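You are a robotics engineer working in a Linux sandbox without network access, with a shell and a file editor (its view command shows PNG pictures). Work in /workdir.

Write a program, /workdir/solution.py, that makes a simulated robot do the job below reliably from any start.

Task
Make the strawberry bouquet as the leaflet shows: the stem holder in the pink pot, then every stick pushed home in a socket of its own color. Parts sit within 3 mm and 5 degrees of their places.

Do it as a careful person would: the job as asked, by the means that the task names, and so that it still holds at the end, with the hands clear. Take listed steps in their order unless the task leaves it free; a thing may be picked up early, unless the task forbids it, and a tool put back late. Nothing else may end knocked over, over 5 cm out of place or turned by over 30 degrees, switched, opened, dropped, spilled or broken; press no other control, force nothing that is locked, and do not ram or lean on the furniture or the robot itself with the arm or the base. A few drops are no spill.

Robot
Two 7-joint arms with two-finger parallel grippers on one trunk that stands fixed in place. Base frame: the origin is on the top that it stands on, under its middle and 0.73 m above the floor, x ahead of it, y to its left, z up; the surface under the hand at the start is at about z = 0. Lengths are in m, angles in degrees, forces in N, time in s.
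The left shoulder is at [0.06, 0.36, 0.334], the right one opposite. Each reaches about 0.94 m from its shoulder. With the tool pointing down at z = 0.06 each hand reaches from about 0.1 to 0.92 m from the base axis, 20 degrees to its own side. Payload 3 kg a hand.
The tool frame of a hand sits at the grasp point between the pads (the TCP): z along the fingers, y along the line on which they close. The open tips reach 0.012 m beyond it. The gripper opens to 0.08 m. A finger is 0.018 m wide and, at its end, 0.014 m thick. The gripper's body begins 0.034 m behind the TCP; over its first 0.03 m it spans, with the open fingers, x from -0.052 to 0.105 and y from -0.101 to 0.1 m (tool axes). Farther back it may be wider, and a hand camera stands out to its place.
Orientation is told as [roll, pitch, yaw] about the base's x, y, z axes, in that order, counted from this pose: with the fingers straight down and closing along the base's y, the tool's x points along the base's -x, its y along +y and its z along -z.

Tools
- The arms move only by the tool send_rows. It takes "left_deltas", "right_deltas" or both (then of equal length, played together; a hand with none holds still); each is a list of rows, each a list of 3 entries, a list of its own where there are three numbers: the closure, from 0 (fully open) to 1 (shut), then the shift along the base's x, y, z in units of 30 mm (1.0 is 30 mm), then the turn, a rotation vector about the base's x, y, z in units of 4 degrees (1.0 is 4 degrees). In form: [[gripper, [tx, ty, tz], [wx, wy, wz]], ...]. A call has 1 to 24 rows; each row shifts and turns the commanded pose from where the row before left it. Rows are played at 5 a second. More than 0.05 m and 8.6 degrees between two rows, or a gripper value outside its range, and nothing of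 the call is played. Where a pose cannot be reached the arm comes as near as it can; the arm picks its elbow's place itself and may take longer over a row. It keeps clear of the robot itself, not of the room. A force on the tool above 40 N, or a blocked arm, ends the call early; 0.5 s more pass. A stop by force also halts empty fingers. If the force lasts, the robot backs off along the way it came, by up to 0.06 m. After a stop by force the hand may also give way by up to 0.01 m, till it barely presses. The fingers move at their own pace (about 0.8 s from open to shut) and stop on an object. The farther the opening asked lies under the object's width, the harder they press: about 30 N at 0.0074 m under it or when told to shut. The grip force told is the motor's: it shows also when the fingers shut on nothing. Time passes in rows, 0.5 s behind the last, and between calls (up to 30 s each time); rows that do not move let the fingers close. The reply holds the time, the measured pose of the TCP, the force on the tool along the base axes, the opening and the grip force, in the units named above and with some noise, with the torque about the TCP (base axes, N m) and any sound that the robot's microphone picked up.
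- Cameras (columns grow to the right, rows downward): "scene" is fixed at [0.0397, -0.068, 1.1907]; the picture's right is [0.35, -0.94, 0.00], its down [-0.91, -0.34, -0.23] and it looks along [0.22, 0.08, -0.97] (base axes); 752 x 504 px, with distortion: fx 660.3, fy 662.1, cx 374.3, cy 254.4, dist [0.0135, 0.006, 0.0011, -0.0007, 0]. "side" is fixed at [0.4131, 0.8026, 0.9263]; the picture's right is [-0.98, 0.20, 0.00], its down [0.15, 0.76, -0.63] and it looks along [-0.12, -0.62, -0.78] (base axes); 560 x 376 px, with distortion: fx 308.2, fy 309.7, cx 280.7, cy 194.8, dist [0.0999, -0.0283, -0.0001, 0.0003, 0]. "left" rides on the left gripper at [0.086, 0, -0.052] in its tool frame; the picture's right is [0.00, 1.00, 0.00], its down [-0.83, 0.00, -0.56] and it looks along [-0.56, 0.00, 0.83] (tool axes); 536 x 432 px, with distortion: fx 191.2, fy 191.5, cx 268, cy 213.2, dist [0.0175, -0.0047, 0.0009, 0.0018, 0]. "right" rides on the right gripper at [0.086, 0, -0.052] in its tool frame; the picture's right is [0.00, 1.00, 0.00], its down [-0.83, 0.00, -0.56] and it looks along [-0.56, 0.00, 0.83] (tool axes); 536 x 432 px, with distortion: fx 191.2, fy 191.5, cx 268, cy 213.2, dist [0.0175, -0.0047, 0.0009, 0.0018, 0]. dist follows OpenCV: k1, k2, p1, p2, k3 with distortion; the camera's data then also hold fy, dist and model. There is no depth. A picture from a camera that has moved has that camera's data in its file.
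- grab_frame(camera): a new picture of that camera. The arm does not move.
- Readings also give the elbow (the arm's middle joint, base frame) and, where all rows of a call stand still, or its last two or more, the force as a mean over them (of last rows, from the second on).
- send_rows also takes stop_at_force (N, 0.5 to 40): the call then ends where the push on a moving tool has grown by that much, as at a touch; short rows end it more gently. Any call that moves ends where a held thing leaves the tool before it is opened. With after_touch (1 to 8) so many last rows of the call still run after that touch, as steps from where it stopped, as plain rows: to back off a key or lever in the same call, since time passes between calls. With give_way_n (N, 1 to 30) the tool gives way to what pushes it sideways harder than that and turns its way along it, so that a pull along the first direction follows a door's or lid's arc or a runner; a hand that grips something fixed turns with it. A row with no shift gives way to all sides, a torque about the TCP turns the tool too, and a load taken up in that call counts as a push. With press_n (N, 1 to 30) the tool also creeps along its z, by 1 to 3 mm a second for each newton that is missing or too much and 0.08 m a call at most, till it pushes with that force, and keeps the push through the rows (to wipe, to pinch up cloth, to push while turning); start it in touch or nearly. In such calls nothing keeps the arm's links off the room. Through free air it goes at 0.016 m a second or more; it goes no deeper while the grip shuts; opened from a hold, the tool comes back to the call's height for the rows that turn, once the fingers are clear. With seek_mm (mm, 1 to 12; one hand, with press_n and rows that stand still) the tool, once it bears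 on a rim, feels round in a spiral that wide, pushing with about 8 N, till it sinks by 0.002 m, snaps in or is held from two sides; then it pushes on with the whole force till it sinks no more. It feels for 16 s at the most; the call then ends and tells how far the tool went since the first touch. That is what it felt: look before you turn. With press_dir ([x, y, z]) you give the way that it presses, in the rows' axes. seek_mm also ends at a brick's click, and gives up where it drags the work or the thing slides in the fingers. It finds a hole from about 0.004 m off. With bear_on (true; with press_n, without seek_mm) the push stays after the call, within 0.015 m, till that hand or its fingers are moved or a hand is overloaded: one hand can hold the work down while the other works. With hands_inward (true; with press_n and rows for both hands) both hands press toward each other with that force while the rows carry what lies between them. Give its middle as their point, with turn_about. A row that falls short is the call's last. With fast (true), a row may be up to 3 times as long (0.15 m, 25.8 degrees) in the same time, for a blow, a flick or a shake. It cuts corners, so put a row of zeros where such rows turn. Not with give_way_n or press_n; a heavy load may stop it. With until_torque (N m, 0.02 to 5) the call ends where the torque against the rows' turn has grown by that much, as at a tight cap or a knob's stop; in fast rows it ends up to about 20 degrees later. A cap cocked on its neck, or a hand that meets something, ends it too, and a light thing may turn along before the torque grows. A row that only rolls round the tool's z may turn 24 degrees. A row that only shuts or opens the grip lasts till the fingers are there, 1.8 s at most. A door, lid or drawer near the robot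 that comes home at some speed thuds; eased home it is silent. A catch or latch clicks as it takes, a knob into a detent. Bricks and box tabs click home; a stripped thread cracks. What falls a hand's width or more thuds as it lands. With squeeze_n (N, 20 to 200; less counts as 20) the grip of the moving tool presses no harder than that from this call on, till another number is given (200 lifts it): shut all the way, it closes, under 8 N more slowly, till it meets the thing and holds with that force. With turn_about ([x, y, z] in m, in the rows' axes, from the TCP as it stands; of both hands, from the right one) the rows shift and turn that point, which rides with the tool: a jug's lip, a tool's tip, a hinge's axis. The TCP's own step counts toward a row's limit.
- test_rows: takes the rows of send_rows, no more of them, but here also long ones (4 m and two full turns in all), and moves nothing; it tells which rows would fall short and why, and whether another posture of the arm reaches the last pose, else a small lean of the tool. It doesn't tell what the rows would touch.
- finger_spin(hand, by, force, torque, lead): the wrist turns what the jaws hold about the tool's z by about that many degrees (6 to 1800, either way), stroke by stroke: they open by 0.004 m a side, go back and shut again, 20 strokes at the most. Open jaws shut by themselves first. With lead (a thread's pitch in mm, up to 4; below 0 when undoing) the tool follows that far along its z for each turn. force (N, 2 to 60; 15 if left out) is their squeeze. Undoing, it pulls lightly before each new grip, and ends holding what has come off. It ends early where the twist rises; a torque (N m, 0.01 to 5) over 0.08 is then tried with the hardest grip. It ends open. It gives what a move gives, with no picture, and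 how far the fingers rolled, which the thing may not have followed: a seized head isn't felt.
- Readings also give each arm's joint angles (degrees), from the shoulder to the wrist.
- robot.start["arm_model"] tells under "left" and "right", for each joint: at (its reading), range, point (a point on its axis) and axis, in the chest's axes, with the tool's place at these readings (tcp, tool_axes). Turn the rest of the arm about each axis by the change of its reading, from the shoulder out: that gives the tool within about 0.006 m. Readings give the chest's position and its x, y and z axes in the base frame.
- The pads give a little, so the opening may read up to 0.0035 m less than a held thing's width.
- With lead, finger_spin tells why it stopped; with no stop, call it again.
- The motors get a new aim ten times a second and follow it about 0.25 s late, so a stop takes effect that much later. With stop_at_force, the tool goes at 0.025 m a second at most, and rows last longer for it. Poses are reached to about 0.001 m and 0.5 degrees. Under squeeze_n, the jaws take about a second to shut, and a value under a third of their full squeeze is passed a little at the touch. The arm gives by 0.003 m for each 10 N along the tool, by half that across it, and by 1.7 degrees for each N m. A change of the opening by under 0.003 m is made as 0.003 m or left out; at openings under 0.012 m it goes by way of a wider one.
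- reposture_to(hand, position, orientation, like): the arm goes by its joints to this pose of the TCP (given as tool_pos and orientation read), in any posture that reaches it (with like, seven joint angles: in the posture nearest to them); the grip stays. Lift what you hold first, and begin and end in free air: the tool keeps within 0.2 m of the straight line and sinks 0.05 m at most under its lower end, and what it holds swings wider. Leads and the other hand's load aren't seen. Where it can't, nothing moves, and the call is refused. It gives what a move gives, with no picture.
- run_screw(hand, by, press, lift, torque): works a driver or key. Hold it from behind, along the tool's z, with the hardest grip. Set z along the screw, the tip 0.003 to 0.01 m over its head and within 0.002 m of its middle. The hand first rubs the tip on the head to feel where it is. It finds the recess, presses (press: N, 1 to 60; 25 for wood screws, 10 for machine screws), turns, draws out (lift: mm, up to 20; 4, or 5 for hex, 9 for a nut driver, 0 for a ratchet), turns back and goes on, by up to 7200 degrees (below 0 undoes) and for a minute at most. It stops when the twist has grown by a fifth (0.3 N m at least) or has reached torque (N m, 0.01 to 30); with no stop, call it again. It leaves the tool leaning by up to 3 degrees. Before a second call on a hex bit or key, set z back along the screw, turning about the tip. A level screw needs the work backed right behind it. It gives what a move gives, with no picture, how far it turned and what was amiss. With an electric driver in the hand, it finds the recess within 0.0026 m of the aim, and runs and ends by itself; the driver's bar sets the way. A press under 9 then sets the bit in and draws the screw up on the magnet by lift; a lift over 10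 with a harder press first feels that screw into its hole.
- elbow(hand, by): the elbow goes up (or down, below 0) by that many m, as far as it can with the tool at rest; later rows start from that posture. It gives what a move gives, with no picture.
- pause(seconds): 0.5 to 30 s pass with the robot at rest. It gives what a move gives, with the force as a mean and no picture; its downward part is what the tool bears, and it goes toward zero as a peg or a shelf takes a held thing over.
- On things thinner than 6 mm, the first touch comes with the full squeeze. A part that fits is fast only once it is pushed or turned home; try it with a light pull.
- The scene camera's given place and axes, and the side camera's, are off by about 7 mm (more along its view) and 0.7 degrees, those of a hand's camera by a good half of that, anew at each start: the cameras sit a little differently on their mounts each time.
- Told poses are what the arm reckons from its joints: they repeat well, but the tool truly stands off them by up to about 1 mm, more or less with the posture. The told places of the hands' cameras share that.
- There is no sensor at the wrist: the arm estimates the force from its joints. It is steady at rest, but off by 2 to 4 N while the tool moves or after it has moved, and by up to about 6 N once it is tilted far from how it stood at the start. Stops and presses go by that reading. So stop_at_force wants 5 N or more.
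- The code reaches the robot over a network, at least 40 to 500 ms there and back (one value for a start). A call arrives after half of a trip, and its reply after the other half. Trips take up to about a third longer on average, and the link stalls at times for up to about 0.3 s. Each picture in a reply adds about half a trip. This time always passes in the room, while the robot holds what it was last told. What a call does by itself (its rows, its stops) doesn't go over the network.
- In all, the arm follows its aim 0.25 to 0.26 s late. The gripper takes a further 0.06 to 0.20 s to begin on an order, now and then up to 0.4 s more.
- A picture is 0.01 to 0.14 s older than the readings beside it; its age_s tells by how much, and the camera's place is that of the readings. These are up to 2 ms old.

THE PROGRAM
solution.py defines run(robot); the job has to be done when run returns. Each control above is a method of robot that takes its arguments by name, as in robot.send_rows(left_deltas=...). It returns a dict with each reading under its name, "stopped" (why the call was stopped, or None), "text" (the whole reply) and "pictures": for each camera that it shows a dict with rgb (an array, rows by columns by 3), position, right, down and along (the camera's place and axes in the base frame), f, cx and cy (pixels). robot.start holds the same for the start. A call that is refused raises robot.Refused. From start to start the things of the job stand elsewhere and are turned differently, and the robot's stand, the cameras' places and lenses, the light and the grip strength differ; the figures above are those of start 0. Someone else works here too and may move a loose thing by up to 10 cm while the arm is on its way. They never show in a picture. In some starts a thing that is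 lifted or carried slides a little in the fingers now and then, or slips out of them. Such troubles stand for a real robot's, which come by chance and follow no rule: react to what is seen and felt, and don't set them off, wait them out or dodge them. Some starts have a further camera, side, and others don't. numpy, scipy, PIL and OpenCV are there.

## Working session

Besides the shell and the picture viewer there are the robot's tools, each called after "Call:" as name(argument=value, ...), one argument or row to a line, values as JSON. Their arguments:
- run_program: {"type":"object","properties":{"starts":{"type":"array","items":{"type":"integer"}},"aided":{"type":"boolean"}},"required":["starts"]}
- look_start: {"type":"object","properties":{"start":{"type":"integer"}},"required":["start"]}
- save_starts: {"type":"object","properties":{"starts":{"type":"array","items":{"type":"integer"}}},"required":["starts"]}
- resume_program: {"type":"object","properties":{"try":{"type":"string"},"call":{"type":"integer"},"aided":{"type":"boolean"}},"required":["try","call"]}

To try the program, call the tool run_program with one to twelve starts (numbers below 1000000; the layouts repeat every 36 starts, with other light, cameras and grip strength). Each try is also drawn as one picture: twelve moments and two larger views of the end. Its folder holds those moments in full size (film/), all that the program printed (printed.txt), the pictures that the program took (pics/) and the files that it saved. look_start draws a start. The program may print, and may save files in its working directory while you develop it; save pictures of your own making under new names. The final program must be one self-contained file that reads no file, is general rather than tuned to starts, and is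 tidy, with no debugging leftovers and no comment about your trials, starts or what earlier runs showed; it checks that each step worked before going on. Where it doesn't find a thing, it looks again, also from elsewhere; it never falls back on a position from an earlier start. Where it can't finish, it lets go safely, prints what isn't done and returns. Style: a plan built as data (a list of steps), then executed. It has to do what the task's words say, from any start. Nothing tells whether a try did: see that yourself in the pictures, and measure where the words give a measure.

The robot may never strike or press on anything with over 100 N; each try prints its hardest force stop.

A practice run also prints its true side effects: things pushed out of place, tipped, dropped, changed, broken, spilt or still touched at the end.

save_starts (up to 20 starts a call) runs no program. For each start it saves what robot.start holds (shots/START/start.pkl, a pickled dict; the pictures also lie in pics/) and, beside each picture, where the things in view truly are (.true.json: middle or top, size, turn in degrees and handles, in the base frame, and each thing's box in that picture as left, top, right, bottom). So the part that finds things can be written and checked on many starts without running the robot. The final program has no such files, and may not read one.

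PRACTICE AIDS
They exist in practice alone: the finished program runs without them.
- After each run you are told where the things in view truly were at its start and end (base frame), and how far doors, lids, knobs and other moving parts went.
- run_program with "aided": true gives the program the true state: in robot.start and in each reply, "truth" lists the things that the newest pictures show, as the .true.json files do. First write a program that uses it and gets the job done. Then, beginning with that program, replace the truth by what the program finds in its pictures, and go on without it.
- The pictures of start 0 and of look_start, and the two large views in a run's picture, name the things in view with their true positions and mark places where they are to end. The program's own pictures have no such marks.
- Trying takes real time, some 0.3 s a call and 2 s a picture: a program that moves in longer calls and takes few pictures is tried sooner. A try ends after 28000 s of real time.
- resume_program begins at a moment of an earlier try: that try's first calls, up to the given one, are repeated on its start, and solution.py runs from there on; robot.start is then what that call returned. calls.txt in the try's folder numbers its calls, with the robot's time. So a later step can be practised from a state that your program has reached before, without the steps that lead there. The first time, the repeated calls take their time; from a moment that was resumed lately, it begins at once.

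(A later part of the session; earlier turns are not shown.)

```bash
cd /workdir && ls -la . src dev && wc -l src/*.py && cat src/a_geom.py
```

```text
.:
total 152
drwxr-xr-x 10 agent agent  4096 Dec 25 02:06 .
drwxr-xr-x 22 root  root   4096 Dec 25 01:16 ..
-rw-r--r--  1 agent agent  2010 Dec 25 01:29 base_ex.py
drwxr-xr-x  2 agent agent  4096 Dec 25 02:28 data
drwxr-xr-x  2 agent agent  4096 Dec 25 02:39 dev
-rw-r--r--  1 agent agent   956 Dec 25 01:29 ex1.py
-rw-r--r--  1 agent agent  2648 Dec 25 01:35 ex2.py
-rw-r--r--  1 agent agent  1222 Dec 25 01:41 ex3.py
-rw-r--r--  1 agent agent  1122 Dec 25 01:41 ex_common.py
-rw-r--r--  1 agent agent  1389 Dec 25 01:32 fit1.py
-rw-r--r--  1 agent agent  4026 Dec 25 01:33 fit2.py
-rw-r--r--  1 agent agent  2556 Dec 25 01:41 kin.py
-rw-r--r--  1 agent agent  1202 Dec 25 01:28 lib0.py
-rw-r--r--  1 agent agent   982 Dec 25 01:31 mont.py
drwxr-xr-x  2 agent agent  4096 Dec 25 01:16 pics
-rw-r--r--  1 agent agent   843 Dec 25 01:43 rect.py
drwxr-xr-x 35 agent agent  4096 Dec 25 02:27 runs
drwxr-xr-x 38 agent agent  4096 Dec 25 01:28 shots
-rw-r--r--  1 agent agent 64484 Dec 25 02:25 solution.py
drwxr-xr-x  2 agent agent  4096 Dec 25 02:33 src
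drwxr-xr-x  3 agent agent  4096 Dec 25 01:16 start0
drwxr-xr-x  2 agent agent  4096 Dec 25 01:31 v

dev:
total 80
drwxr-xr-x  2 agent agent 4096 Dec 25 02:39 .
drwxr-xr-x 10 agent agent 4096 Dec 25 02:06 ..
-rw-r--r--  1 agent agent  264 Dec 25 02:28 all_find.sh
-rw-r--r--  1 agent agent 2324 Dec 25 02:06 col.py
-rw-r--r--  1 agent agent 1113 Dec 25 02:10 col2.py
-rw-r--r--  1 agent agent 2913 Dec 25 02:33 env.py
-rw-r--r--  1 agent agent 1412 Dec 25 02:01 ex4.py
-rw-r--r--  1 agent agent  809 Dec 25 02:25 fake0.py
-rw-r--r--  1 agent agent  907 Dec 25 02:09 heads.py
-rw-r--r--  1 agent agent 5951 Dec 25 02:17 shapecal.py
-rw-r--r--  1 agent agent 2477 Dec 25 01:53 survey0.py
-rw-r--r--  1 agent agent  430 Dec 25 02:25 survey1.py
-rw-r--r--  1 agent agent  860 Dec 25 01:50 t_arm.py
-rw-r--r--  1 agent agent 2178 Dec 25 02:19 t_find.py
-rw-r--r--  1 agent agent 1213 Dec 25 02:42 t_pick.py
-rw-r--r--  1 agent agent  923 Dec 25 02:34 t_plant.py
-rw-r--r--  1 agent agent  794 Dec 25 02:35 t_plant2.py
-rw-r--r--  1 agent agent  777 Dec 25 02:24 t_walls.py
-rw-r--r--  1 agent agent 1356 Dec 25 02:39 why.py

src:
total 100
drwxr-xr-x  2 agent agent  4096 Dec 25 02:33 .
drwxr-xr-x 10 agent agent  4096 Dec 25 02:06 ..
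-rw-r--r--  1 agent agent  4848 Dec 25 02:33 a_geom.py
-rw-r--r--  1 agent agent  9461 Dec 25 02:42 b_arm.py
-rw-r--r--  1 agent agent  7468 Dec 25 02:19 c_things.py
-rw-r--r--  1 agent agent 13851 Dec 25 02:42 d_view.py
-rw-r--r--  1 agent agent 12942 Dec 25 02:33 e_find.py
-rw-r--r--  1 agent agent 11313 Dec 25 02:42 f_motion.py
-rw-r--r--  1 agent agent  4449 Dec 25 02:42 g_work.py
-rw-r--r--  1 agent agent 11939 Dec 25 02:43 h_plan.py
  141 src/a_geom.py
  160 src/b_arm.py
  169 src/c_things.py
  266 src/d_view.py
  250 src/e_find.py
  227 src/f_motion.py
   91 src/g_work.py
  235 src/h_plan.py
 1539 total
"""Builds the strawberry bouquet: the stem holder into the pot, then every stick into its socket.

The hand cameras survey the table and a model of it is kept up to date.  For each stick a short
list of steps (pick, hand over, insert) is planned against that model and then carried out; every
step is checked by sight or by feel, and a step that fails leads to a new look and a new plan.
"""
import itertools
from dataclasses import dataclass, field, replace
from functools import cache, cached_property

import cv2
import numpy as np
from scipy import ndimage, optimize
from scipy.spatial import cKDTree
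from scipy.spatial.transform import Rotation

MM = 0.001
DEG = np.pi / 180
EX, EY, EZ = np.eye(3)
HANDS = ("left", "right")
OTHER = {"left": "right", "right": "left"}


class Setback(Exception):
    """A step did not work out; the table has to be looked at again."""


# ---------------------------------------------------------------------------- geometry
# Poses are 4 x 4 matrices; most helpers take whole stacks of them.

def norm(v):
    return np.linalg.norm(v, axis=-1)


def unit(v):
    v = np.asarray(v, float)
    return v / np.maximum(norm(v), 1e-12)[..., None]


def across(v, axis):
    """The part of v at right angles to a unit axis."""
    return v - axis * np.sum(v * axis, axis=-1, keepdims=True)


def angle_between(a, b):
    return np.arccos(np.clip(np.sum(unit(a) * unit(b), axis=-1), -1, 1))


def heading(azimuth, elevation=0.0):
    flat = np.cos(elevation)
    return np.stack(np.broadcast_arrays(flat * np.cos(azimuth), flat * np.sin(azimuth), np.sin(elevation)), -1)


def spin(axis, angle):
    """Rotation matrices about coordinate axis 0, 1 or 2."""
    i, j = (axis + 1) % 3, (axis + 2) % 3
    out = np.zeros(np.shape(angle) + (3, 3))
    out[..., axis, axis] = 1
    out[..., i, i] = out[..., j, j] = np.cos(angle)
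    out[..., j, i] = np.sin(angle)
    out[..., i, j] = -out[..., j, i]
    return out


def pose(position=(0, 0, 0), axes=np.eye(3)):
    position, axes = np.asarray(position, float), np.asarray(axes, float)
    out = np.zeros(np.broadcast_shapes(position.shape[:-1], axes.shape[:-2]) + (4, 4))
    out[..., :3, :3], out[..., :3, 3], out[..., 3, 3] = axes, position, 1
    return out


def axes_from(z, x_hint=(0.6, 0.48, 0.64)):
    z = unit(z)
    x = unit(across(np.asarray(x_hint, float), z))
    return np.stack(np.broadcast_arrays(x, np.cross(z, x), z), -1)


def invert(frames):
    back = np.swapaxes(frames[..., :3, :3], -1, -2)
    return pose(-np.einsum("...ij,...j->...i", back, frames[..., :3, 3]), back)


def place(frames, points):
    """Points (N, 3) given in the frames, in the frames' parent: (..., N, 3)."""
    return points @ np.swapaxes(frames[..., :3, :3], -1, -2) + frames[..., None, :3, 3]


def shifted(frames, shift):
    return pose(frames[..., :3, 3] + shift, frames[..., :3, :3])


def twisted(frame, twist):
    """The frame moved by (shift, rotation vector), both in its own axes."""
    return frame @ pose(twist[:3], Rotation.from_rotvec(twist[3:]).as_matrix())


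def offset(start, end):
    """Shift and rotation vector, in base axes, that lead from one pose to another."""
    return end[:3, 3] - start[:3, 3], Rotation.from_matrix(end[:3, :3] @ start[:3, :3].T).as_rotvec()


def between(start, end, share):
    shift, turn = offset(start, end)
    return pose(start[:3, 3] + shift * share, Rotation.from_rotvec(turn * share).as_matrix() @ start[:3, :3])


def grid(*ranges):
    """All combinations of the values, one row each."""
    return np.stack(np.meshgrid(*ranges, indexing="ij"), -1).reshape(-1, len(ranges)).astype(float)


def span(low, high, step):
    return np.linspace(low, high, max(2, int(np.ceil(abs(high - low) / step)) + 1))


def balls(centres, radius):
    """Rows of (x, y, z, radius)."""
    centres = np.reshape(centres, (-1, 3))
    return np.column_stack([centres, np.broadcast_to(radius, len(centres))])


def place_balls(frames, local):
    centres = place(frames, local[:, :3])
    return np.concatenate([centres, np.broadcast_to(local[:, 3:], centres.shape[:-1] + (1,))], -1)


def ball_gap(these, those):
    """Least distance from each set of balls (M, K, 4) to the balls (N, 4) or (M, N, 4)."""
    a, b = these[..., :3], those[..., :3]
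    squared = (a * a).sum(-1)[..., None] + (b * b).sum(-1)[..., None, :] - 2 * a @ np.swapaxes(b, -1, -2)
    gaps = np.sqrt(np.maximum(squared, 0)) - these[..., 3:] - those[..., None, :, 3]
    return gaps.min((-1, -2), initial=1.0)


def box_gap(x, y, z, box):
    """Signed distance from points to the box (x0, x1, y0, y1, z0, z1)."""
    d = [np.abs(v - (lo + hi) / 2) - (hi - lo) / 2 for v, lo, hi in zip((x, y, z), box[::2], box[1::2])]
    outside = np.sqrt(sum(np.maximum(v, 0) ** 2 for v in d))
    return outside + np.minimum(np.maximum(np.maximum(d[0], d[1]), d[2]), 0)
```

```bash
cd /workdir && cat src/b_arm.py src/c_things.py
```

```text
# ---------------------------------------------------------------------------- the arms

TOOL_DOWN = np.diag([-1.0, 1.0, -1.0])
FULL_OPENING = 80 * MM
JOINT_OFFSETS = np.array([[0, 0, 0], [0, 0, 0], [0, 0, 0], [82.5, 0, 316], [-82.5, 0, 384],
                          [0, 0, 0], [-88, 0, 107], [0, 0, 100]]) * MM
# Balls (link, x, y, z, radius) that wrap the links of the right arm; the left is its mirror image.
LINK_BALLS = np.array([
    [0, 0, 0, -165, 62], [0, 0, -10, -110, 64], [0, 0, -35, -55, 64], [0, 0, -68, 0, 64],
    [1, 0, 20, 0, 64], [1, 0, 68, 0, 64], [1, 0, 35, 55, 64], [1, 0, 10, 110, 62], [1, 0, 0, 165, 60],
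    [2, 0, 0, 220, 60], [2, 30, 15, 270, 62], [2, 82, 55, 316, 60],
    [3, 0, -55, 0, 60], [3, 0, 0, 0, 58], [3, -45, -20, 45, 62], [3, -82, 0, 95, 60],
    [4, 0, 0, -235, 58], [4, 0, 25, -185, 52], [4, 0, 60, -140, 42], [4, 0, 82, -95, 40],
    [4, 0, 88, -50, 44], [4, 0, 78, 0, 52], [4, 0, 30, 0, 56],
    [5, 0, -5, 0, 54], [5, -45, 0, -15, 54], [5, -88, 0, -35, 50], [5, -88, 0, 0, 50], [5, -88, 0, 35, 48]])
LINK_OF_BALL = LINK_BALLS[:, 0]
# Boxes of the gripper in the tool frame, mirrored in y: body, collar, block, camera, stalk, wrist.
BODY_BOXES = np.array([
    [-21, 21, -103, 103, -125, -34], [-30, 30, -40, 40, -115, -70], [-53, -20, -19, 19, -87, -45],
    [74, 112, -15, 15, -86, -51], [20, 80, -6, 6, -103, -70], [-45, 45, -45, 45, -165, -111],
    [-26, 26, -95, 95, -163, -118]]) * MM
# Boxes of a finger, with y counted from its pad.
FINGER_BOXES = np.array([[-9, 9, 0, 14, -6, 12], [-10, 10, 1, 20, -18, -6], [-11, 11, 4, 27, -36, -18]]) * MM
BODY_CORNERS, FINGER_CORNERS = (np.vstack([grid(box[:2], box[2:4], box[4:]) for box in boxes])
                                for boxes in (BODY_BOXES, FINGER_BOXES))
BODY_BALLS = np.vstack([
    balls(grid([0], span(-84, 84, 28), [-54, -80, -106]), 25), balls([[-35, 0, -58], [-35, 0, -76]], 25),
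    balls([94, 0, -68], 23), balls([[35, 0, -95], [50, 0, -88], [65, 0, -81]], 10),
    balls([0, 0, -138], 52), balls([[0, -68, -140], [0, 68, -140]], 30)]) * MM
FINGER_BALLS = np.array([[0, 7, 4, 11], [0, 10, -8, 11], [0, 16, -20, 12], [0, 17, -30, 12]]) * MM
# The camera's frame (right, down, along) in the tool frame, as built.
CAMERA_MOUNT = pose([0.086, 0, -0.052], np.array([[0, 1, 0], [-0.828, 0, -0.5607], [-0.5607, 0, 0.828]]).T)


def both_fingers(points, opening):
    """Points or balls of one finger, for both fingers at one or more openings."""
    one = points + np.multiply.outer(opening, np.eye(points.shape[1])[1] / 2)[..., None, :]
    return np.concatenate([one, one * (1 - 2 * np.eye(points.shape[1])[1])], -2)


def hand_balls(opening):
    return np.vstack([BODY_BALLS, both_fingers(FINGER_BALLS, opening)])


def hand_gaps(tools, opening, things, way_in=0.0, shut_to=None):
    """Least distance of the fingers and of the body from the balls, for each tool pose.

    way_in adds the room swept while coming in along the tool's z, shut_to that swept by closing.
    """
    fingers, body = np.full((2, len(tools)), 0.04)
    outer, inner = (np.broadcast_to(gap, len(tools)).astype(np.float32) / 2
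                    for gap in (opening, opening if shut_to is None else shut_to))
    chunk = max(1, 200000 // max(len(things), 1))
    for first in range(0, len(tools), chunk):
        local = place(invert(tools[first:first + chunk]), things[:, :3]).astype(np.float32)
        x, y, z = local[..., 0], np.abs(local[..., 1]), local[..., 2]
        reach = things[:, 3] + 0.04
        which, ball = np.nonzero((x > -0.053 - reach) & (x < 0.112 + reach) & (y < 0.103 + reach)
                                 & (z < 0.012 + reach) & (z > -0.165 - way_in - reach))
        x, y, z, which = x[which, ball], y[which, ball], z[which, ball], which + first
        for out, boxes, low, high in ((fingers, FINGER_BOXES, inner[which], outer[which]), (body, BODY_BOXES, 0, 0)):
            gaps = np.min([box_gap(x, y, z, (x0, x1, y0 + low, y1 + high, z0 - way_in, z1))
                           for x0, x1, y0, y1, z0, z1 in boxes.tolist()], 0)
            np.minimum.at(out, which, gaps - things[ball, 3])
    return fingers, body


class Arm:
    """Kinematics of one arm.  Postures are in radians, with the same sense on both sides."""

    def __init__(self, name, start):
        model = start["arm_model"][name]
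        self.name = name
        self.sense = np.array([-1, 1, -1, 1, -1, 1, -1]) if name == "left" else np.ones(7)
        self.shoulder = np.array(model["point"][0]) + start["chest position"]
        self.low, self.high = np.sort(np.array(model["range"]) * DEG * self.sense[:, None], 1).T
        self.foot = balls(self.shoulder * [1, 1, 0] + [[0, 0, 0.02], [0, 0, 0.09], [-0.07, 0, 0.04]],
                          [0.105, 0.08, 0.105])

    def frames(self, postures):
        """The seven link frames and the tool frame: (..., 8, 4, 4)."""
        frame, out = pose(self.shoulder), []
        for joint in range(7):
            frame = frame @ pose(JOINT_OFFSETS[joint], spin(1 if joint % 2 else 2, postures[..., joint]))
            out.append(frame)
        return np.stack(out + [frame @ pose(JOINT_OFFSETS[7])], -3)

    def tool(self, postures):
        return self.frames(postures)[..., 7, :, :]

    def link_balls(self, frames):
        links = frames[..., LINK_OF_BALL, :3, :]
        local = LINK_BALLS[:, 1:4] * MM * [1, self.sense[0], 1]
        centres = np.einsum("...kij,kj->...ki", links[..., :3], local) + links[..., 3]
        return np.concatenate([centres, np.broadcast_to(LINK_BALLS[:, 4:] * MM, centres.shape[:-1] + (1,))], -1)

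    def balls(self, posture, opening):
        frames = self.frames(posture)
        return np.vstack([self.foot, self.link_balls(frames), place_balls(frames[7], hand_balls(opening))])

    def slack(self, postures):
        """How far the postures stay from the joint limits."""
        return np.minimum(postures - self.low, self.high - postures).min(-1)

    def solve(self, tools, step=5 * DEG, slack=4 * DEG):
        """Postures for the tool poses, sampled over the last joint: (index of the pose, posture)."""
        tools = np.reshape(tools, (-1, 4, 4))
        last = np.arange(self.low[6] + slack, self.high[6] - slack, step)
        wrist = tools[:, None, :3, :3] @ spin(2, -last)
        back = np.einsum("nkji,nj->nki", wrist, self.shoulder - tools[:, :3, 3]) + JOINT_OFFSETS[6:].sum(0)
        (ux, _, uz), (fx, _, fz) = JOINT_OFFSETS[3:5]
        upper, fore = np.hypot(ux, uz), np.hypot(fx, fz)
        bend = ((back ** 2).sum(-1) - upper ** 2 - fore ** 2) / (2 * upper * fore)
        q4 = np.arccos(np.clip(bend, -1, 1)) + np.arctan2(ux, uz) - np.arctan2(fx, fz)
        side, ahead = uz * np.sin(q4) - ux * np.cos(q4) - fx, -(ux * np.sin(q4) + uz * np.cos(q4) + fz)
        reach = np.hypot(back[..., 0], back[..., 2])
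        index, k = np.nonzero((np.abs(bend) < 0.96) & (np.abs(ahead) < reach) & (q4 < self.high[3] - slack))
        back, wrist, q4, side, ahead, reach = (v[index, k] for v in (back, wrist, q4, side, ahead, reach))
        found = []
        for flip in (1, -1):
            q6 = flip * np.arccos(ahead / reach) - np.arctan2(back[:, 0], back[:, 2])
            q6 = (q6 + np.pi / 2) % (2 * np.pi) - np.pi / 2
            q5 = np.arctan2(-back[:, 1] * side, (np.cos(q6) * back[:, 0] + np.sin(q6) * back[:, 2]) * side)
            axes = wrist @ spin(1, -q6) @ spin(2, -q5) @ spin(1, -q4)
            for lean in (1, -1):
                found.append(np.stack([np.arctan2(lean * axes[:, 1, 2], lean * axes[:, 0, 2]),
                                       lean * np.arccos(np.clip(axes[:, 2, 2], -1, 1)),
                                       np.arctan2(lean * axes[:, 2, 1], -lean * axes[:, 2, 0]),
                                       q4, q5, q6, last[k]], 1))
        postures, index = np.concatenate(found), np.tile(index, 4)
        keep = (self.slack(postures) > slack) & (np.abs(postures[:, [0, 2]]).max(1) < 115 * DEG)
        return index[keep], postures[keep]

    def follow(self, posture, *goals, step=0.012):
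        """The postures that the controller takes on straight moves, or None where it would fall short."""
        aims, trail = [self.tool(posture)], [posture]
        for goal in goals:
            start = aims[-1]
            shift, turn = offset(start, goal)
            aims += [between(start, goal, share) for share in span(0, 1, step / max(norm(shift), 0.15 * norm(turn), 1e-6))[1:]]
        for aim in aims[1:]:
            q = trail[-1]
            for _ in range(2):
                frames = self.frames(q)
                axes = frames[np.arange(7), :3, [2, 1, 2, 1, 2, 1, 2]]
                jacobian = np.hstack([np.cross(axes, frames[7, :3, 3] - frames[:7, :3, 3]), axes]).T
                miss = np.concatenate(offset(frames[7], aim))
                q = q + jacobian.T @ np.linalg.solve(jacobian @ jacobian.T + 1e-6 * np.eye(6), miss)
            if self.slack(q) < 1.5 * DEG or np.abs(q - trail[-1]).max() > 14 * DEG or q[3] < 38 * DEG:
                return None
            trail.append(q)
        return np.array(trail)

    def strain(self, postures):
        """A cost that favours an upright elbow and joints well inside their ranges."""
        room = np.minimum(postures - self.low, self.high - postures)
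        near_limit = np.exp(-room / (np.array([15, 15, 15, 5, 15, 12, 15]) * DEG)).sum(-1)
        return (postures[..., [0, 2, 4]] ** 2 @ [0.15, 0.3, 0.15]) + 1.5 * near_limit


# ---------------------------------------------------------------------------- the things

@dataclass(eq=False)
class Solid:
    """A convex part of one colour, given by points that span it."""
    points: np.ndarray
    colour: str


@dataclass(eq=False)
class Thing:
    """Something with a pose.  leeway says how far a fit may shift it and turn it about its pivot."""
    frame: np.ndarray
    leeway: np.ndarray
    solids: tuple = ()
    filling: np.ndarray = None
    shaft = None
    pivot = np.zeros(3)

    @property
    def position(self):
        return self.frame[:3, 3]

    @property
    def axis(self):
        return self.frame[:3, 2]

    def balls(self):
        return place_balls(self.frame, self.filling)


def leeway(shift_mm, turn_deg):
    return np.concatenate([np.broadcast_to(shift_mm, 3) * MM, np.broadcast_to(turn_deg, 3) * DEG])


def rings(profile, count=24):
    """Points of a body of revolution, from its (radius, height) pairs."""
    around = heading(np.arange(count) * 2 * np.pi / count)
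    return np.vstack([around * radius + EZ * height for radius, height in profile])


def ring_of_balls(radius, height, size):
    return balls(rings([(radius, height)], max(1, int(2 * np.pi * radius / (0.8 * size)))), size)


SLIDING = leeway([8, 8, 0.01], [0.01, 0.01, 6])
SHAFT_RADIUS = 2 * MM
SOCKET_DEPTH = 27 * MM
HOLDER_SEAT = 50 * MM
HOLDER_RADIUS, HOLDER_TOP = 54 * MM, 8 * MM
POT_RIM = (66.7 * MM, 76 * MM)
RACK_HEIGHT = 30 * MM
RACK_HOLES = ((2, 4), (3, 3))
RACK_PITCH, RACK_FLOOR = 60 * MM, 6 * MM
LEAFLET_WIDTH, LEAFLET_FOOT, LEAFLET_TOP = 0.422, np.array([0, 0, 0.0046]), np.array([0.1417, 0, 0.25])

BERRY = rings(np.array([(3.6, 27.7), (8.7, 23.5), (13.2, 15.6), (16.3, 7.3), (17.5, 0.5), (16.6, -7.4), (14.8, -10),
                        (7, -13.7)]) * MM)
BERRY_FILLING = np.array([[0, 0, 2, 17], [0, 0, 11, 14.3], [0, 0, 20, 9], [0, 0, -13, 10], [8, 0, -3, 9], [-8, 0, -3, 9],
                          [0, 8, -3, 9], [0, -8, -3, 9]]) * MM
HEART = np.array([[side * x, y, z] for x, z in [(0, -16), (15.4, -0.3), (17.6, 5.5), (16.4, 10.3), (12.2, 13.7)]
                  for side in (-1, 1) for y in (-5.7, 5.7)]) * MM
HEART_FILLING = balls(np.array([[x, 0, z] for x, z in [(-11.5, 7), (-6, 7.5), (0, 5), (6, 7.5), (11.5, 7), (-10, 2),
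                                                       (10, 2), (-5, -3), (5, -3), (0, -9)]]) * MM, 7 * MM)


@dataclass(eq=False)
class Kind:
    """A kind of stick, with the ring of sockets that takes it."""
    name: str
    count: int
    length: float  # from the middle of the head to the tip
    colour: str
    socket_colour: str
    ring: float  # radius on which the sockets' mouths lie
    height: float
    lean: float
    first_azimuth: float
    tube: float  # outer radius of a socket
    flat: bool = False

    @property
    def thickness(self):
        return 12 * MM if self.flat else 34 * MM

    def mouths(self):
        """Frames of the sockets' mouths on the holder: z points out of the socket, y away from the middle."""
        azimuths = self.first_azimuth + np.arange(self.count) * 2 * np.pi / self.count
        return pose(heading(azimuths) * self.ring + EZ * self.height,
                    spin(2, azimuths - np.pi / 2) @ spin(0, -self.lean))


# In the order of the leaflet.
KINDS = (Kind("gold strawberry", 1, 114.2 * MM, "gold", "gold", 0, 55 * MM, 0, 0, 8.3 * MM),
         Kind("white strawberry", 4, 114 * MM, "white", "white", 25.8 * MM, 32.5 * MM, 16.7 * DEG, 45 * DEG, 6.1 * MM),
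         Kind("chocolate heart", 4, 142 * MM, "red", "red", 36.4 * MM, 31.2 * MM, 22 * DEG, 0, 5 * MM, flat=True),
         Kind("pink strawberry", 8, 85.7 * MM, "pink", "rose", 50.5 * MM, 30.1 * MM, 32.3 * DEG, 22.5 * DEG, 5.5 * MM))
SOCKETS = [(kind, mouth) for kind in KINDS for mouth in kind.mouths()]


class Stick(Thing):
    """Its frame sits in the head, with z from the tip to the head and y square to a heart's faces."""

    def __init__(self, kind, frame, racked=False, socket=None):
        self.kind, self.racked, self.socket = kind, racked, socket
        self.head = HEART_FILLING if kind.flat else BERRY_FILLING
        self.stem = balls(np.outer(span(-18 * MM, -kind.length, 5 * MM), EZ), SHAFT_RADIUS + 0.5 * MM)
        roll = 20 if kind.flat else 0.01
        super().__init__(frame, leeway(0.7, [2, 2, roll]) if self.standing else leeway(6, [8, 8, roll]),
                         (Solid(HEART if kind.flat else BERRY, kind.colour),), np.vstack([self.head, self.stem]))
        self.core = 0.7 * self.solids[0].points[np.linspace(0, len(self.solids[0].points) - 1, 20).astype(int)]
        self.shaft = ((20 if kind.flat else 25) * MM, kind.length - (SOCKET_DEPTH if self.standing else 0))
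        if self.standing:
            self.pivot = -EZ * kind.length

    @property
    def standing(self):
        return self.racked or self.socket is not None

    @property
    def tip(self):
        return self.position - self.axis * self.kind.length


def make_holder(frame):
    solids = [Solid(rings([(HOLDER_RADIUS, 0), (HOLDER_RADIUS, HOLDER_TOP)], 48), "leaf")]
    filling = [ring_of_balls(radius * MM, 3.5 * MM, 6 * MM) for radius in (50, 38, 24, 10)]
    for kind, mouth in SOCKETS:
        length = (kind.height - HOLDER_TOP) / np.cos(kind.lean)
        solids.append(Solid(place(mouth, rings([(kind.tube, 0), (kind.tube, -length)], 16)), kind.socket_colour))
        filling.append(place_balls(mouth, balls(np.outer(span(-3 * MM, -length, 6 * MM), EZ), kind.tube + 0.3 * MM)))
    return Thing(frame, SLIDING, tuple(solids), np.vstack(filling))


def make_pot(frame):
    radius, height = POT_RIM
    filling = [ring_of_balls(radius - 4 * MM, height - 4 * MM, 5 * MM)]
    filling += [ring_of_balls(radius * wide - 12 * MM, height * high, 12 * MM)
                for wide, high in ((0.96, 0.7), (0.91, 0.45), (0.86, 0.18))]
    return Thing(frame, SLIDING, (Solid(rings([POT_RIM], 60), "pink"),), np.vstack(filling))


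def make_block(frame, size):
    """A wooden rack or tray."""
    x, y = np.array(size) / 2
    edge, bulk = 4 * MM, 12 * MM
    outline = np.vstack([grid(span(edge - x, x - edge, edge * 1.5), [edge - y, y - edge], [RACK_HEIGHT - edge]),
                         grid([edge - x, x - edge], span(edge - y, y - edge, edge * 1.5), [RACK_HEIGHT - edge])])
    inside = grid(span(bulk - x, x - bulk, bulk * 1.2), span(bulk - y, y - bulk, bulk * 1.2), [RACK_HEIGHT - bulk])
    return Thing(frame, SLIDING, (Solid(grid([-x, x], [-y, y], [0, RACK_HEIGHT]), "wood"),),
                 np.vstack([balls(outline, edge + MM), balls(inside, bulk + MM)]))


def make_leaflet(frame):
    """Its frame sits in the middle of its foot, with x toward its back."""
    y, rise = LEAFLET_WIDTH / 2, LEAFLET_TOP - LEAFLET_FOOT
    behind = unit(np.cross(EY, rise))

    def sheet(shares, widths, size):
        share, width = grid(shares, widths).T
        return balls(LEAFLET_FOOT + np.outer(share, rise) + np.outer(width, EY) + behind * size * 0.8, size)

    filling = [sheet(span(0.06, 0.94, 0.07), span(0.02 - y, y - 0.02, 0.02), 0.02),
               sheet([0, 1], span(-y, y, 0.01), 0.007), sheet(span(0, 1, 0.035), [-y, y], 0.007),
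               balls(grid([LEAFLET_TOP[0]], span(0.03 - y, y - 0.03, 0.04), span(0.03, 0.18, 0.04)), 0.03)]
    corners = np.array([end + side * y * EY for end in (LEAFLET_FOOT, LEAFLET_TOP) for side in (-1, 1)])
    return Thing(frame, SLIDING, (Solid(corners, "white"),), np.vstack(filling))
```

```bash
cd /workdir && cat src/d_view.py
```

```text
# ---------------------------------------------------------------------------- pictures

# Colours as log-chroma (rose, blue) relative to the table's green, and their spreads.
COLOURS = {"table": (0, 0, 0.035, 0.07), "leaf": (-0.30, -0.35, 0.12, 0.14), "white": (0.18, 0.07, 0.04, 0.06),
           "gold": (0.15, -0.50, 0.055, 0.25), "wood": (0.30, -0.22, 0.04, 0.11), "pink": (0.42, 0.16, 0.07, 0.06),
           "rose": (0.74, 0.28, 0.14, 0.08), "red": (1.25, 0.03, 0.30, 0.14)}
SHADE = {name: index for index, name in enumerate(COLOURS)}
PALETTE = np.array(list(COLOURS.values()), np.float32)


def colour_shares(tones):
    """From (..., rose, blue, log brightness), the likelihood of each of the colours."""
    grain = (1.5 * np.exp(-tones[..., 2:])) ** 2
    misfit = sum((tones[..., i:i + 1] - PALETTE[:, i]) ** 2 / (PALETTE[:, i + 2] ** 2 + grain) for i in (0, 1))
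    likely = 1 / (1 + misfit / 6) ** 4
    return likely / (likely.sum(-1, keepdims=True) + 0.01)


def sample(image, pixels):
    """The image between its pixels; zero outside."""
    flat = np.clip(pixels.reshape(-1, 2), -9, 9999).astype(np.float32)
    rows = np.resize(flat, (len(flat) // 1024 + 1, 1024, 2)) if len(flat) else np.zeros((1, 1, 2), np.float32)
    values = cv2.remap(image, rows, None, cv2.INTER_LINEAR).reshape((-1,) + image.shape[2:])
    return values[:len(flat)].reshape(pixels.shape[:-1] + image.shape[2:])


def ridge(middle, one_side, other_side):
    """How much a spot looks like a pale thin line between its two neighbours."""
    one, two = middle - one_side, middle - other_side
    peak = np.where(one * two > 0, np.sign(one) * np.minimum(np.abs(one), np.abs(two)), 0)
    to_white = PALETTE[SHADE["white"], :2] - (one_side + other_side)[..., :2] / 2
    paler = (peak[..., :2] * to_white).sum(-1) / (norm(to_white) + 0.05)
    return np.maximum(np.maximum(peak[..., 2], 0.3 * peak[..., 2]) + 3 * paler, 0)


class Camera(Thing):
    """Its frame is the correction to its told place; it also remembers how it shows the table's green."""

    def __init__(self):
        super().__init__(pose(), leeway([3, 3, 6], 0.4))
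        self.green = np.array([-0.13, -0.14], np.float32)

    def balance(self, tones):
        some = tones[::4, ::4].reshape(-1, 3)
        some = some[some[:, 2] > 3.8, :2]
        for _ in range(3):
            near = some[(np.abs(some - self.green) < [0.07, 0.16]).all(1)]
            self.green = ((near.sum(0) + 300 * self.green) / (len(near) + 300)).astype(np.float32)
        tones[..., :2] -= self.green


class View:
    """A picture, freed of distortion, and where it was taken from."""

    def __init__(self, picture, camera):
        self.camera, self.wobble = camera, Thing(pose(), leeway(0.6, 0.08))
        axes = np.array([picture[key] for key in ("right", "down", "along")]).T
        self.told = pose(picture["position"], Rotation.from_matrix(axes).as_matrix())
        self.focus = np.array([picture["f"], picture.get("fy", picture["f"])])
        self.centre = np.array([picture["cx"], picture["cy"]])
        self.lens = np.array([[self.focus[0], 0, self.centre[0]], [0, self.focus[1], self.centre[1]], [0, 0, 1]])
        rgb = np.asarray(picture["rgb"], np.float32)
        maps = cv2.initUndistortRectifyMap(self.lens, np.array(picture.get("dist", np.zeros(5)), float), None,
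                                           self.lens, rgb.shape[1::-1], cv2.CV_32FC1)
        rgb = cv2.GaussianBlur(cv2.remap(rgb, *maps, cv2.INTER_CUBIC), (0, 0), 0.7)
        red, green, blue = np.moveaxis(np.log(np.maximum(rgb, 0) + 4), -1, 0)
        self.tones = np.dstack([red - green + (blue - green) / 3, blue - green, (red + green + blue) / 3])
        camera.balance(self.tones)
        self.open = cv2.erode(cv2.remap(np.ones(rgb.shape[:2], np.float32), *maps, cv2.INTER_NEAREST),
                              np.ones((5, 5)), borderValue=0)

    @property
    def frame(self):
        return self.told @ self.camera.frame @ self.wobble.frame

    @cached_property
    def shares(self):
        return colour_shares(self.tones)

    @cached_property
    def ridges(self):
        def moved(step):
            return cv2.warpAffine(self.tones, np.column_stack([np.eye(2), step]), self.open.shape[::-1])
        steps = [width * heading(angle)[:2] for width in (3, 6) for angle in np.arange(4) * np.pi / 4]
        strength = np.max([ridge(self.tones, moved(step), moved(-step)) for step in steps], 0)
        return cv2.GaussianBlur(cv2.dilate(np.minimum(strength / 0.25, 1).astype(np.float32), np.ones((2, 2))), (0, 0), 1)

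    def project(self, points):
        """Pixels and depths of points; those behind the camera land far outside the picture."""
        frame = self.frame
        local = (points - frame[:3, 3]) @ frame[:3, :3]
        depth = np.maximum(local[..., 2], 1e-4)
        return local[..., :2] / depth[..., None] * self.focus + self.centre, depth

    def paint(self, mask, points, grow=0):
        """Clears the mask where the convex body spanned by the points is seen."""
        pixels, depth = self.project(points)
        if (depth > 0.01).sum() > 2:
            hull = cv2.convexHull(np.round(pixels[depth > 0.01]).astype(np.int32))
            cv2.fillConvexPoly(mask, hull, 0)
            if grow:
                cv2.polylines(mask, [hull], True, 0, 2 * grow)

    def paint_balls(self, mask, some, grow=0.0):
        octagon = rings([(1, 0)], 8)
        for ball in some[self.project(some[:, :3])[1] > some[:, 3] + 0.01]:
            self.paint(mask, ball[:3] + octagon @ axes_from(ball[:3] - self.frame[:3, 3]).T * (ball[3] + grow) * 1.08)

    def hide_gripper(self, opening):
        tool = self.told @ invert(CAMERA_MOUNT)
        for points in both_fingers(FINGER_CORNERS, opening).reshape(-1, 8, 3):
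            self.paint(self.open, place(tool, points), 6)
        self.open[int(self.project(place(tool, np.array([[21, 0, -34]]) * MM))[0][0, 1]) - 8:] = 0


def fuse(views, points, look, masks=None, doubt=0.3):
    """The mean of look(view, pixels) over the views that show the points; near views count more."""
    total, count = 0, doubt
    for view, mask in zip(views, masks or [view.open for view in views]):
        pixels, _ = view.project(points)
        weight = sample(mask, pixels) / (1 + (norm(points - view.frame[:3, 3]) / 0.45) ** 4)
        values = look(view, pixels)
        weight = weight.reshape(weight.shape + (1,) * (values.ndim - weight.ndim))
        total, count = total + weight * values, count + weight
    return total / count


# ---------------------------------------------------------------------------- fitting things to pictures

def outline(view, thing, solid, spacing=4.0):
    """Points on the solid's outline, in the thing's frame, and the outward normals in the picture."""
    pixels, depth = view.project(place(thing.frame, solid.points))
    if depth.min() < 0.02 or (pixels.min(0) > view.open.shape[::-1]).any() or (pixels.max(0) < 0).any():
        return np.zeros((0, 3)), np.zeros((0, 2))
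    hull = cv2.convexHull(pixels.astype(np.float32), returnPoints=False)[:, 0]
    after = np.roll(hull, -1)
    sides = pixels[after] - pixels[hull]
    ends = np.cumsum(norm(sides))
    count = int(np.clip(ends[-1] / spacing, 8, 80))
    along = (np.arange(count) + 0.5) * ends[-1] / count
    side = np.searchsorted(ends, along)
    share = (1 - (ends[side] - along) / norm(sides)[side])[:, None]
    share = share / depth[after[side], None] / (share / depth[after[side], None] + (1 - share) / depth[hull[side], None])
    points = solid.points[hull[side]] * (1 - share) + solid.points[after[side]] * share
    return points, unit(sides[side])[:, ::-1] * [1, -1]


def best_offsets(strength, steps, reach):
    """Where each row of responses peaks, and how much it is to be trusted."""
    peak = np.argmax(strength * np.exp(-0.5 * (steps / reach) ** 2), 1)
    near = np.abs(steps - steps[peak, None]) < 2.1
    top = (strength * near).max(1, keepdims=True)
    weights = np.maximum(strength - 0.4 * top, 0) * near + 1e-9
    return (weights * steps).sum(1) / weights.sum(1), top[:, 0] ** 2 / (top[:, 0] ** 2 + 0.1 ** 2)


def find_edges(view, pixels, normals, shades, reach):
    """Looks along the normals for the place where the colour ends."""
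    steps = np.arange(-int(1.5 * reach) - 4, int(1.5 * reach) + 5.0)
    spots = pixels[:, None] + normals[:, None] * steps[:, None]
    tones = sample(view.tones, spots)
    inside = np.take_along_axis(colour_shares(tones), shades[:, None, None], 2)[..., 0]
    change = norm((tones[:, 4:-2] - tones[:, 2:-4]) * [2.5, 1.5, 0.7])
    ends = np.maximum(inside[:, :-6] + inside[:, 1:-5] - inside[:, 5:-1] - inside[:, 6:], 0) / 2
    shown = sample(view.open, spots)
    return best_offsets(change * ends * shown[:, :-6] * shown[:, 6:], steps[3:-3], reach)


def shaft_strength(view, spots, sideways):
    return ridge(*sample(view.tones, np.array([spots, spots + sideways, spots - sideways]))) * sample(view.open, spots)


@dataclass
class Sightings:
    """Points of a thing, and how far off along their normals a picture shows them."""
    points: np.ndarray
    normals: np.ndarray
    offsets: np.ndarray
    trust: np.ndarray
    weight: float = 1.0


def sight_outlines(view, thing, reach):
    outlines = [outline(view, thing, solid) for solid in thing.solids]
    points, normals = (np.vstack(part) for part in zip(*outlines))
    shades = np.repeat([SHADE[solid.colour] for solid in thing.solids], [len(part) for part, _ in outlines])
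    pixels, _ = view.project(place(thing.frame, points))
    return Sightings(points, normals, *find_edges(view, pixels, normals, shades, reach))


def sight_shaft(view, stick, reach):
    """Sightings of the shaft's middle line and, where it is free, of its tip."""
    points = np.outer(-span(*stick.shaft, 4 * MM), EZ)
    pixels, depth = view.project(place(stick.frame, points))
    length = norm(pixels[-1] - pixels[0])
    if depth.min() < 0.02 or length < 10:
        return []
    along = (pixels[-1] - pixels[0]) / length
    normal = along[::-1] * [1, -1]
    sideways = (1.2 * SHAFT_RADIUS * view.focus[0] / depth + 2)[:, None, None] * normal
    steps = np.arange(-int(1.5 * reach) - 1, int(1.5 * reach) + 1.1, 0.5)
    offsets, trust = best_offsets(shaft_strength(view, pixels[:, None] + normal * steps[:, None], sideways), steps, reach)
    found = [Sightings(points[:-1], np.tile(normal, (len(points) - 1, 1)), offsets[:-1], trust[:-1],
                       min(3, 1.5 * length / len(points)))]
    if not stick.standing:
        steps = np.arange(-int(3 * reach) - 5, int(3 * reach) + 6.0)
        spots = pixels[-1] + along * steps[:, None] + normal * np.median(offsets[-5:-1])
        line = shaft_strength(view, spots, sideways[-1])
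        drop = np.maximum(line[2:-4] - line[4:-2], 0) * np.maximum(1 - 2 * line[6:] / (line[:-6] + 1e-6), 0)
        drop *= sample(view.open, spots[6:])
        found.append(Sightings(points[-1:], along[None], *best_offsets(1.5 * drop[None], steps[3:-3], 2 * reach), 5))
    return found


def sight(view, thing, reach):
    return [sight_outlines(view, thing, reach)] + (sight_shaft(view, thing, reach) if thing.shaft else [])


def support(thing, views):
    """The shares of its outline, and of its shaft, that the pictures bear out."""
    found, expected = np.zeros(2), np.full(2, 4.0)
    for view in views:
        for part, seen in enumerate(sight(view, thing, 2)[:2]):
            expected[part] += sample(view.open, view.project(place(thing.frame, seen.points))[0]).sum()
            found[part] += seen.trust @ np.exp(-(seen.offsets / (1.6, 0.8)[part]) ** 2)
    return found / expected


def slopes_of(view, thing, seen):
    """How the sighted points move along their normals with a twist of the thing and of the camera."""
    in_camera = invert(view.frame) @ thing.frame
    local = place(in_camera, seen.points)
    pull = seen.normals * view.focus / local[:, 2:]
    pull = np.column_stack([pull, -(pull * local[:, :2]).sum(1) / local[:, 2]])
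    own, lens = pull @ in_camera[:3, :3], -np.hstack([pull, np.cross(local, pull)])
    return {thing: np.hstack([own, np.cross(seen.points - thing.pivot, own)]), view.camera: lens, view.wobble: lens}


def fit(things, views, reaches=(5, 3, 2, 1.5), loose=None):
    """Moves the loose ones among things, cameras and wobbles until the outlines match the pictures."""
    loose = list(things) if loose is None else loose
    first = [item.frame for item in loose]
    block = {item: np.arange(6) + 6 * i for i, item in enumerate(loose)}
    stiffness = np.concatenate([item.leeway for item in loose]) ** -2.0
    twists = np.zeros(len(stiffness))
    for reach in reaches:
        terms = []
        for view, thing in itertools.product(views, things):
            for seen in sight(view, thing, reach):
                if seen.trust.sum() > 0.1:
                    slopes = {item: slope for item, slope in slopes_of(view, thing, seen).items() if item in block}
                    terms.append((np.concatenate([block[item] for item in slopes]), np.hstack(list(slopes.values())),
                                  seen.offsets, seen.trust * seen.weight))
        step = np.zeros(len(twists))
        for scale in (reach, reach / 2, reach / 3):
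            matrix, vector = np.diag(stiffness), -stiffness * twists
            for columns, slope, offsets, weight in terms:
                weighted = slope.T * weight / (1 + ((offsets - slope @ step[columns]) / max(scale, 0.6)) ** 2)
                matrix[np.ix_(columns, columns)] += weighted @ slope
                vector[columns] += weighted @ offsets
            step = np.linalg.solve(matrix, vector)
        twists += step
        for item, frame in zip(loose, first):
            item.frame = twisted(frame @ pose(item.pivot), twists[block[item]]) @ pose(-item.pivot)
```

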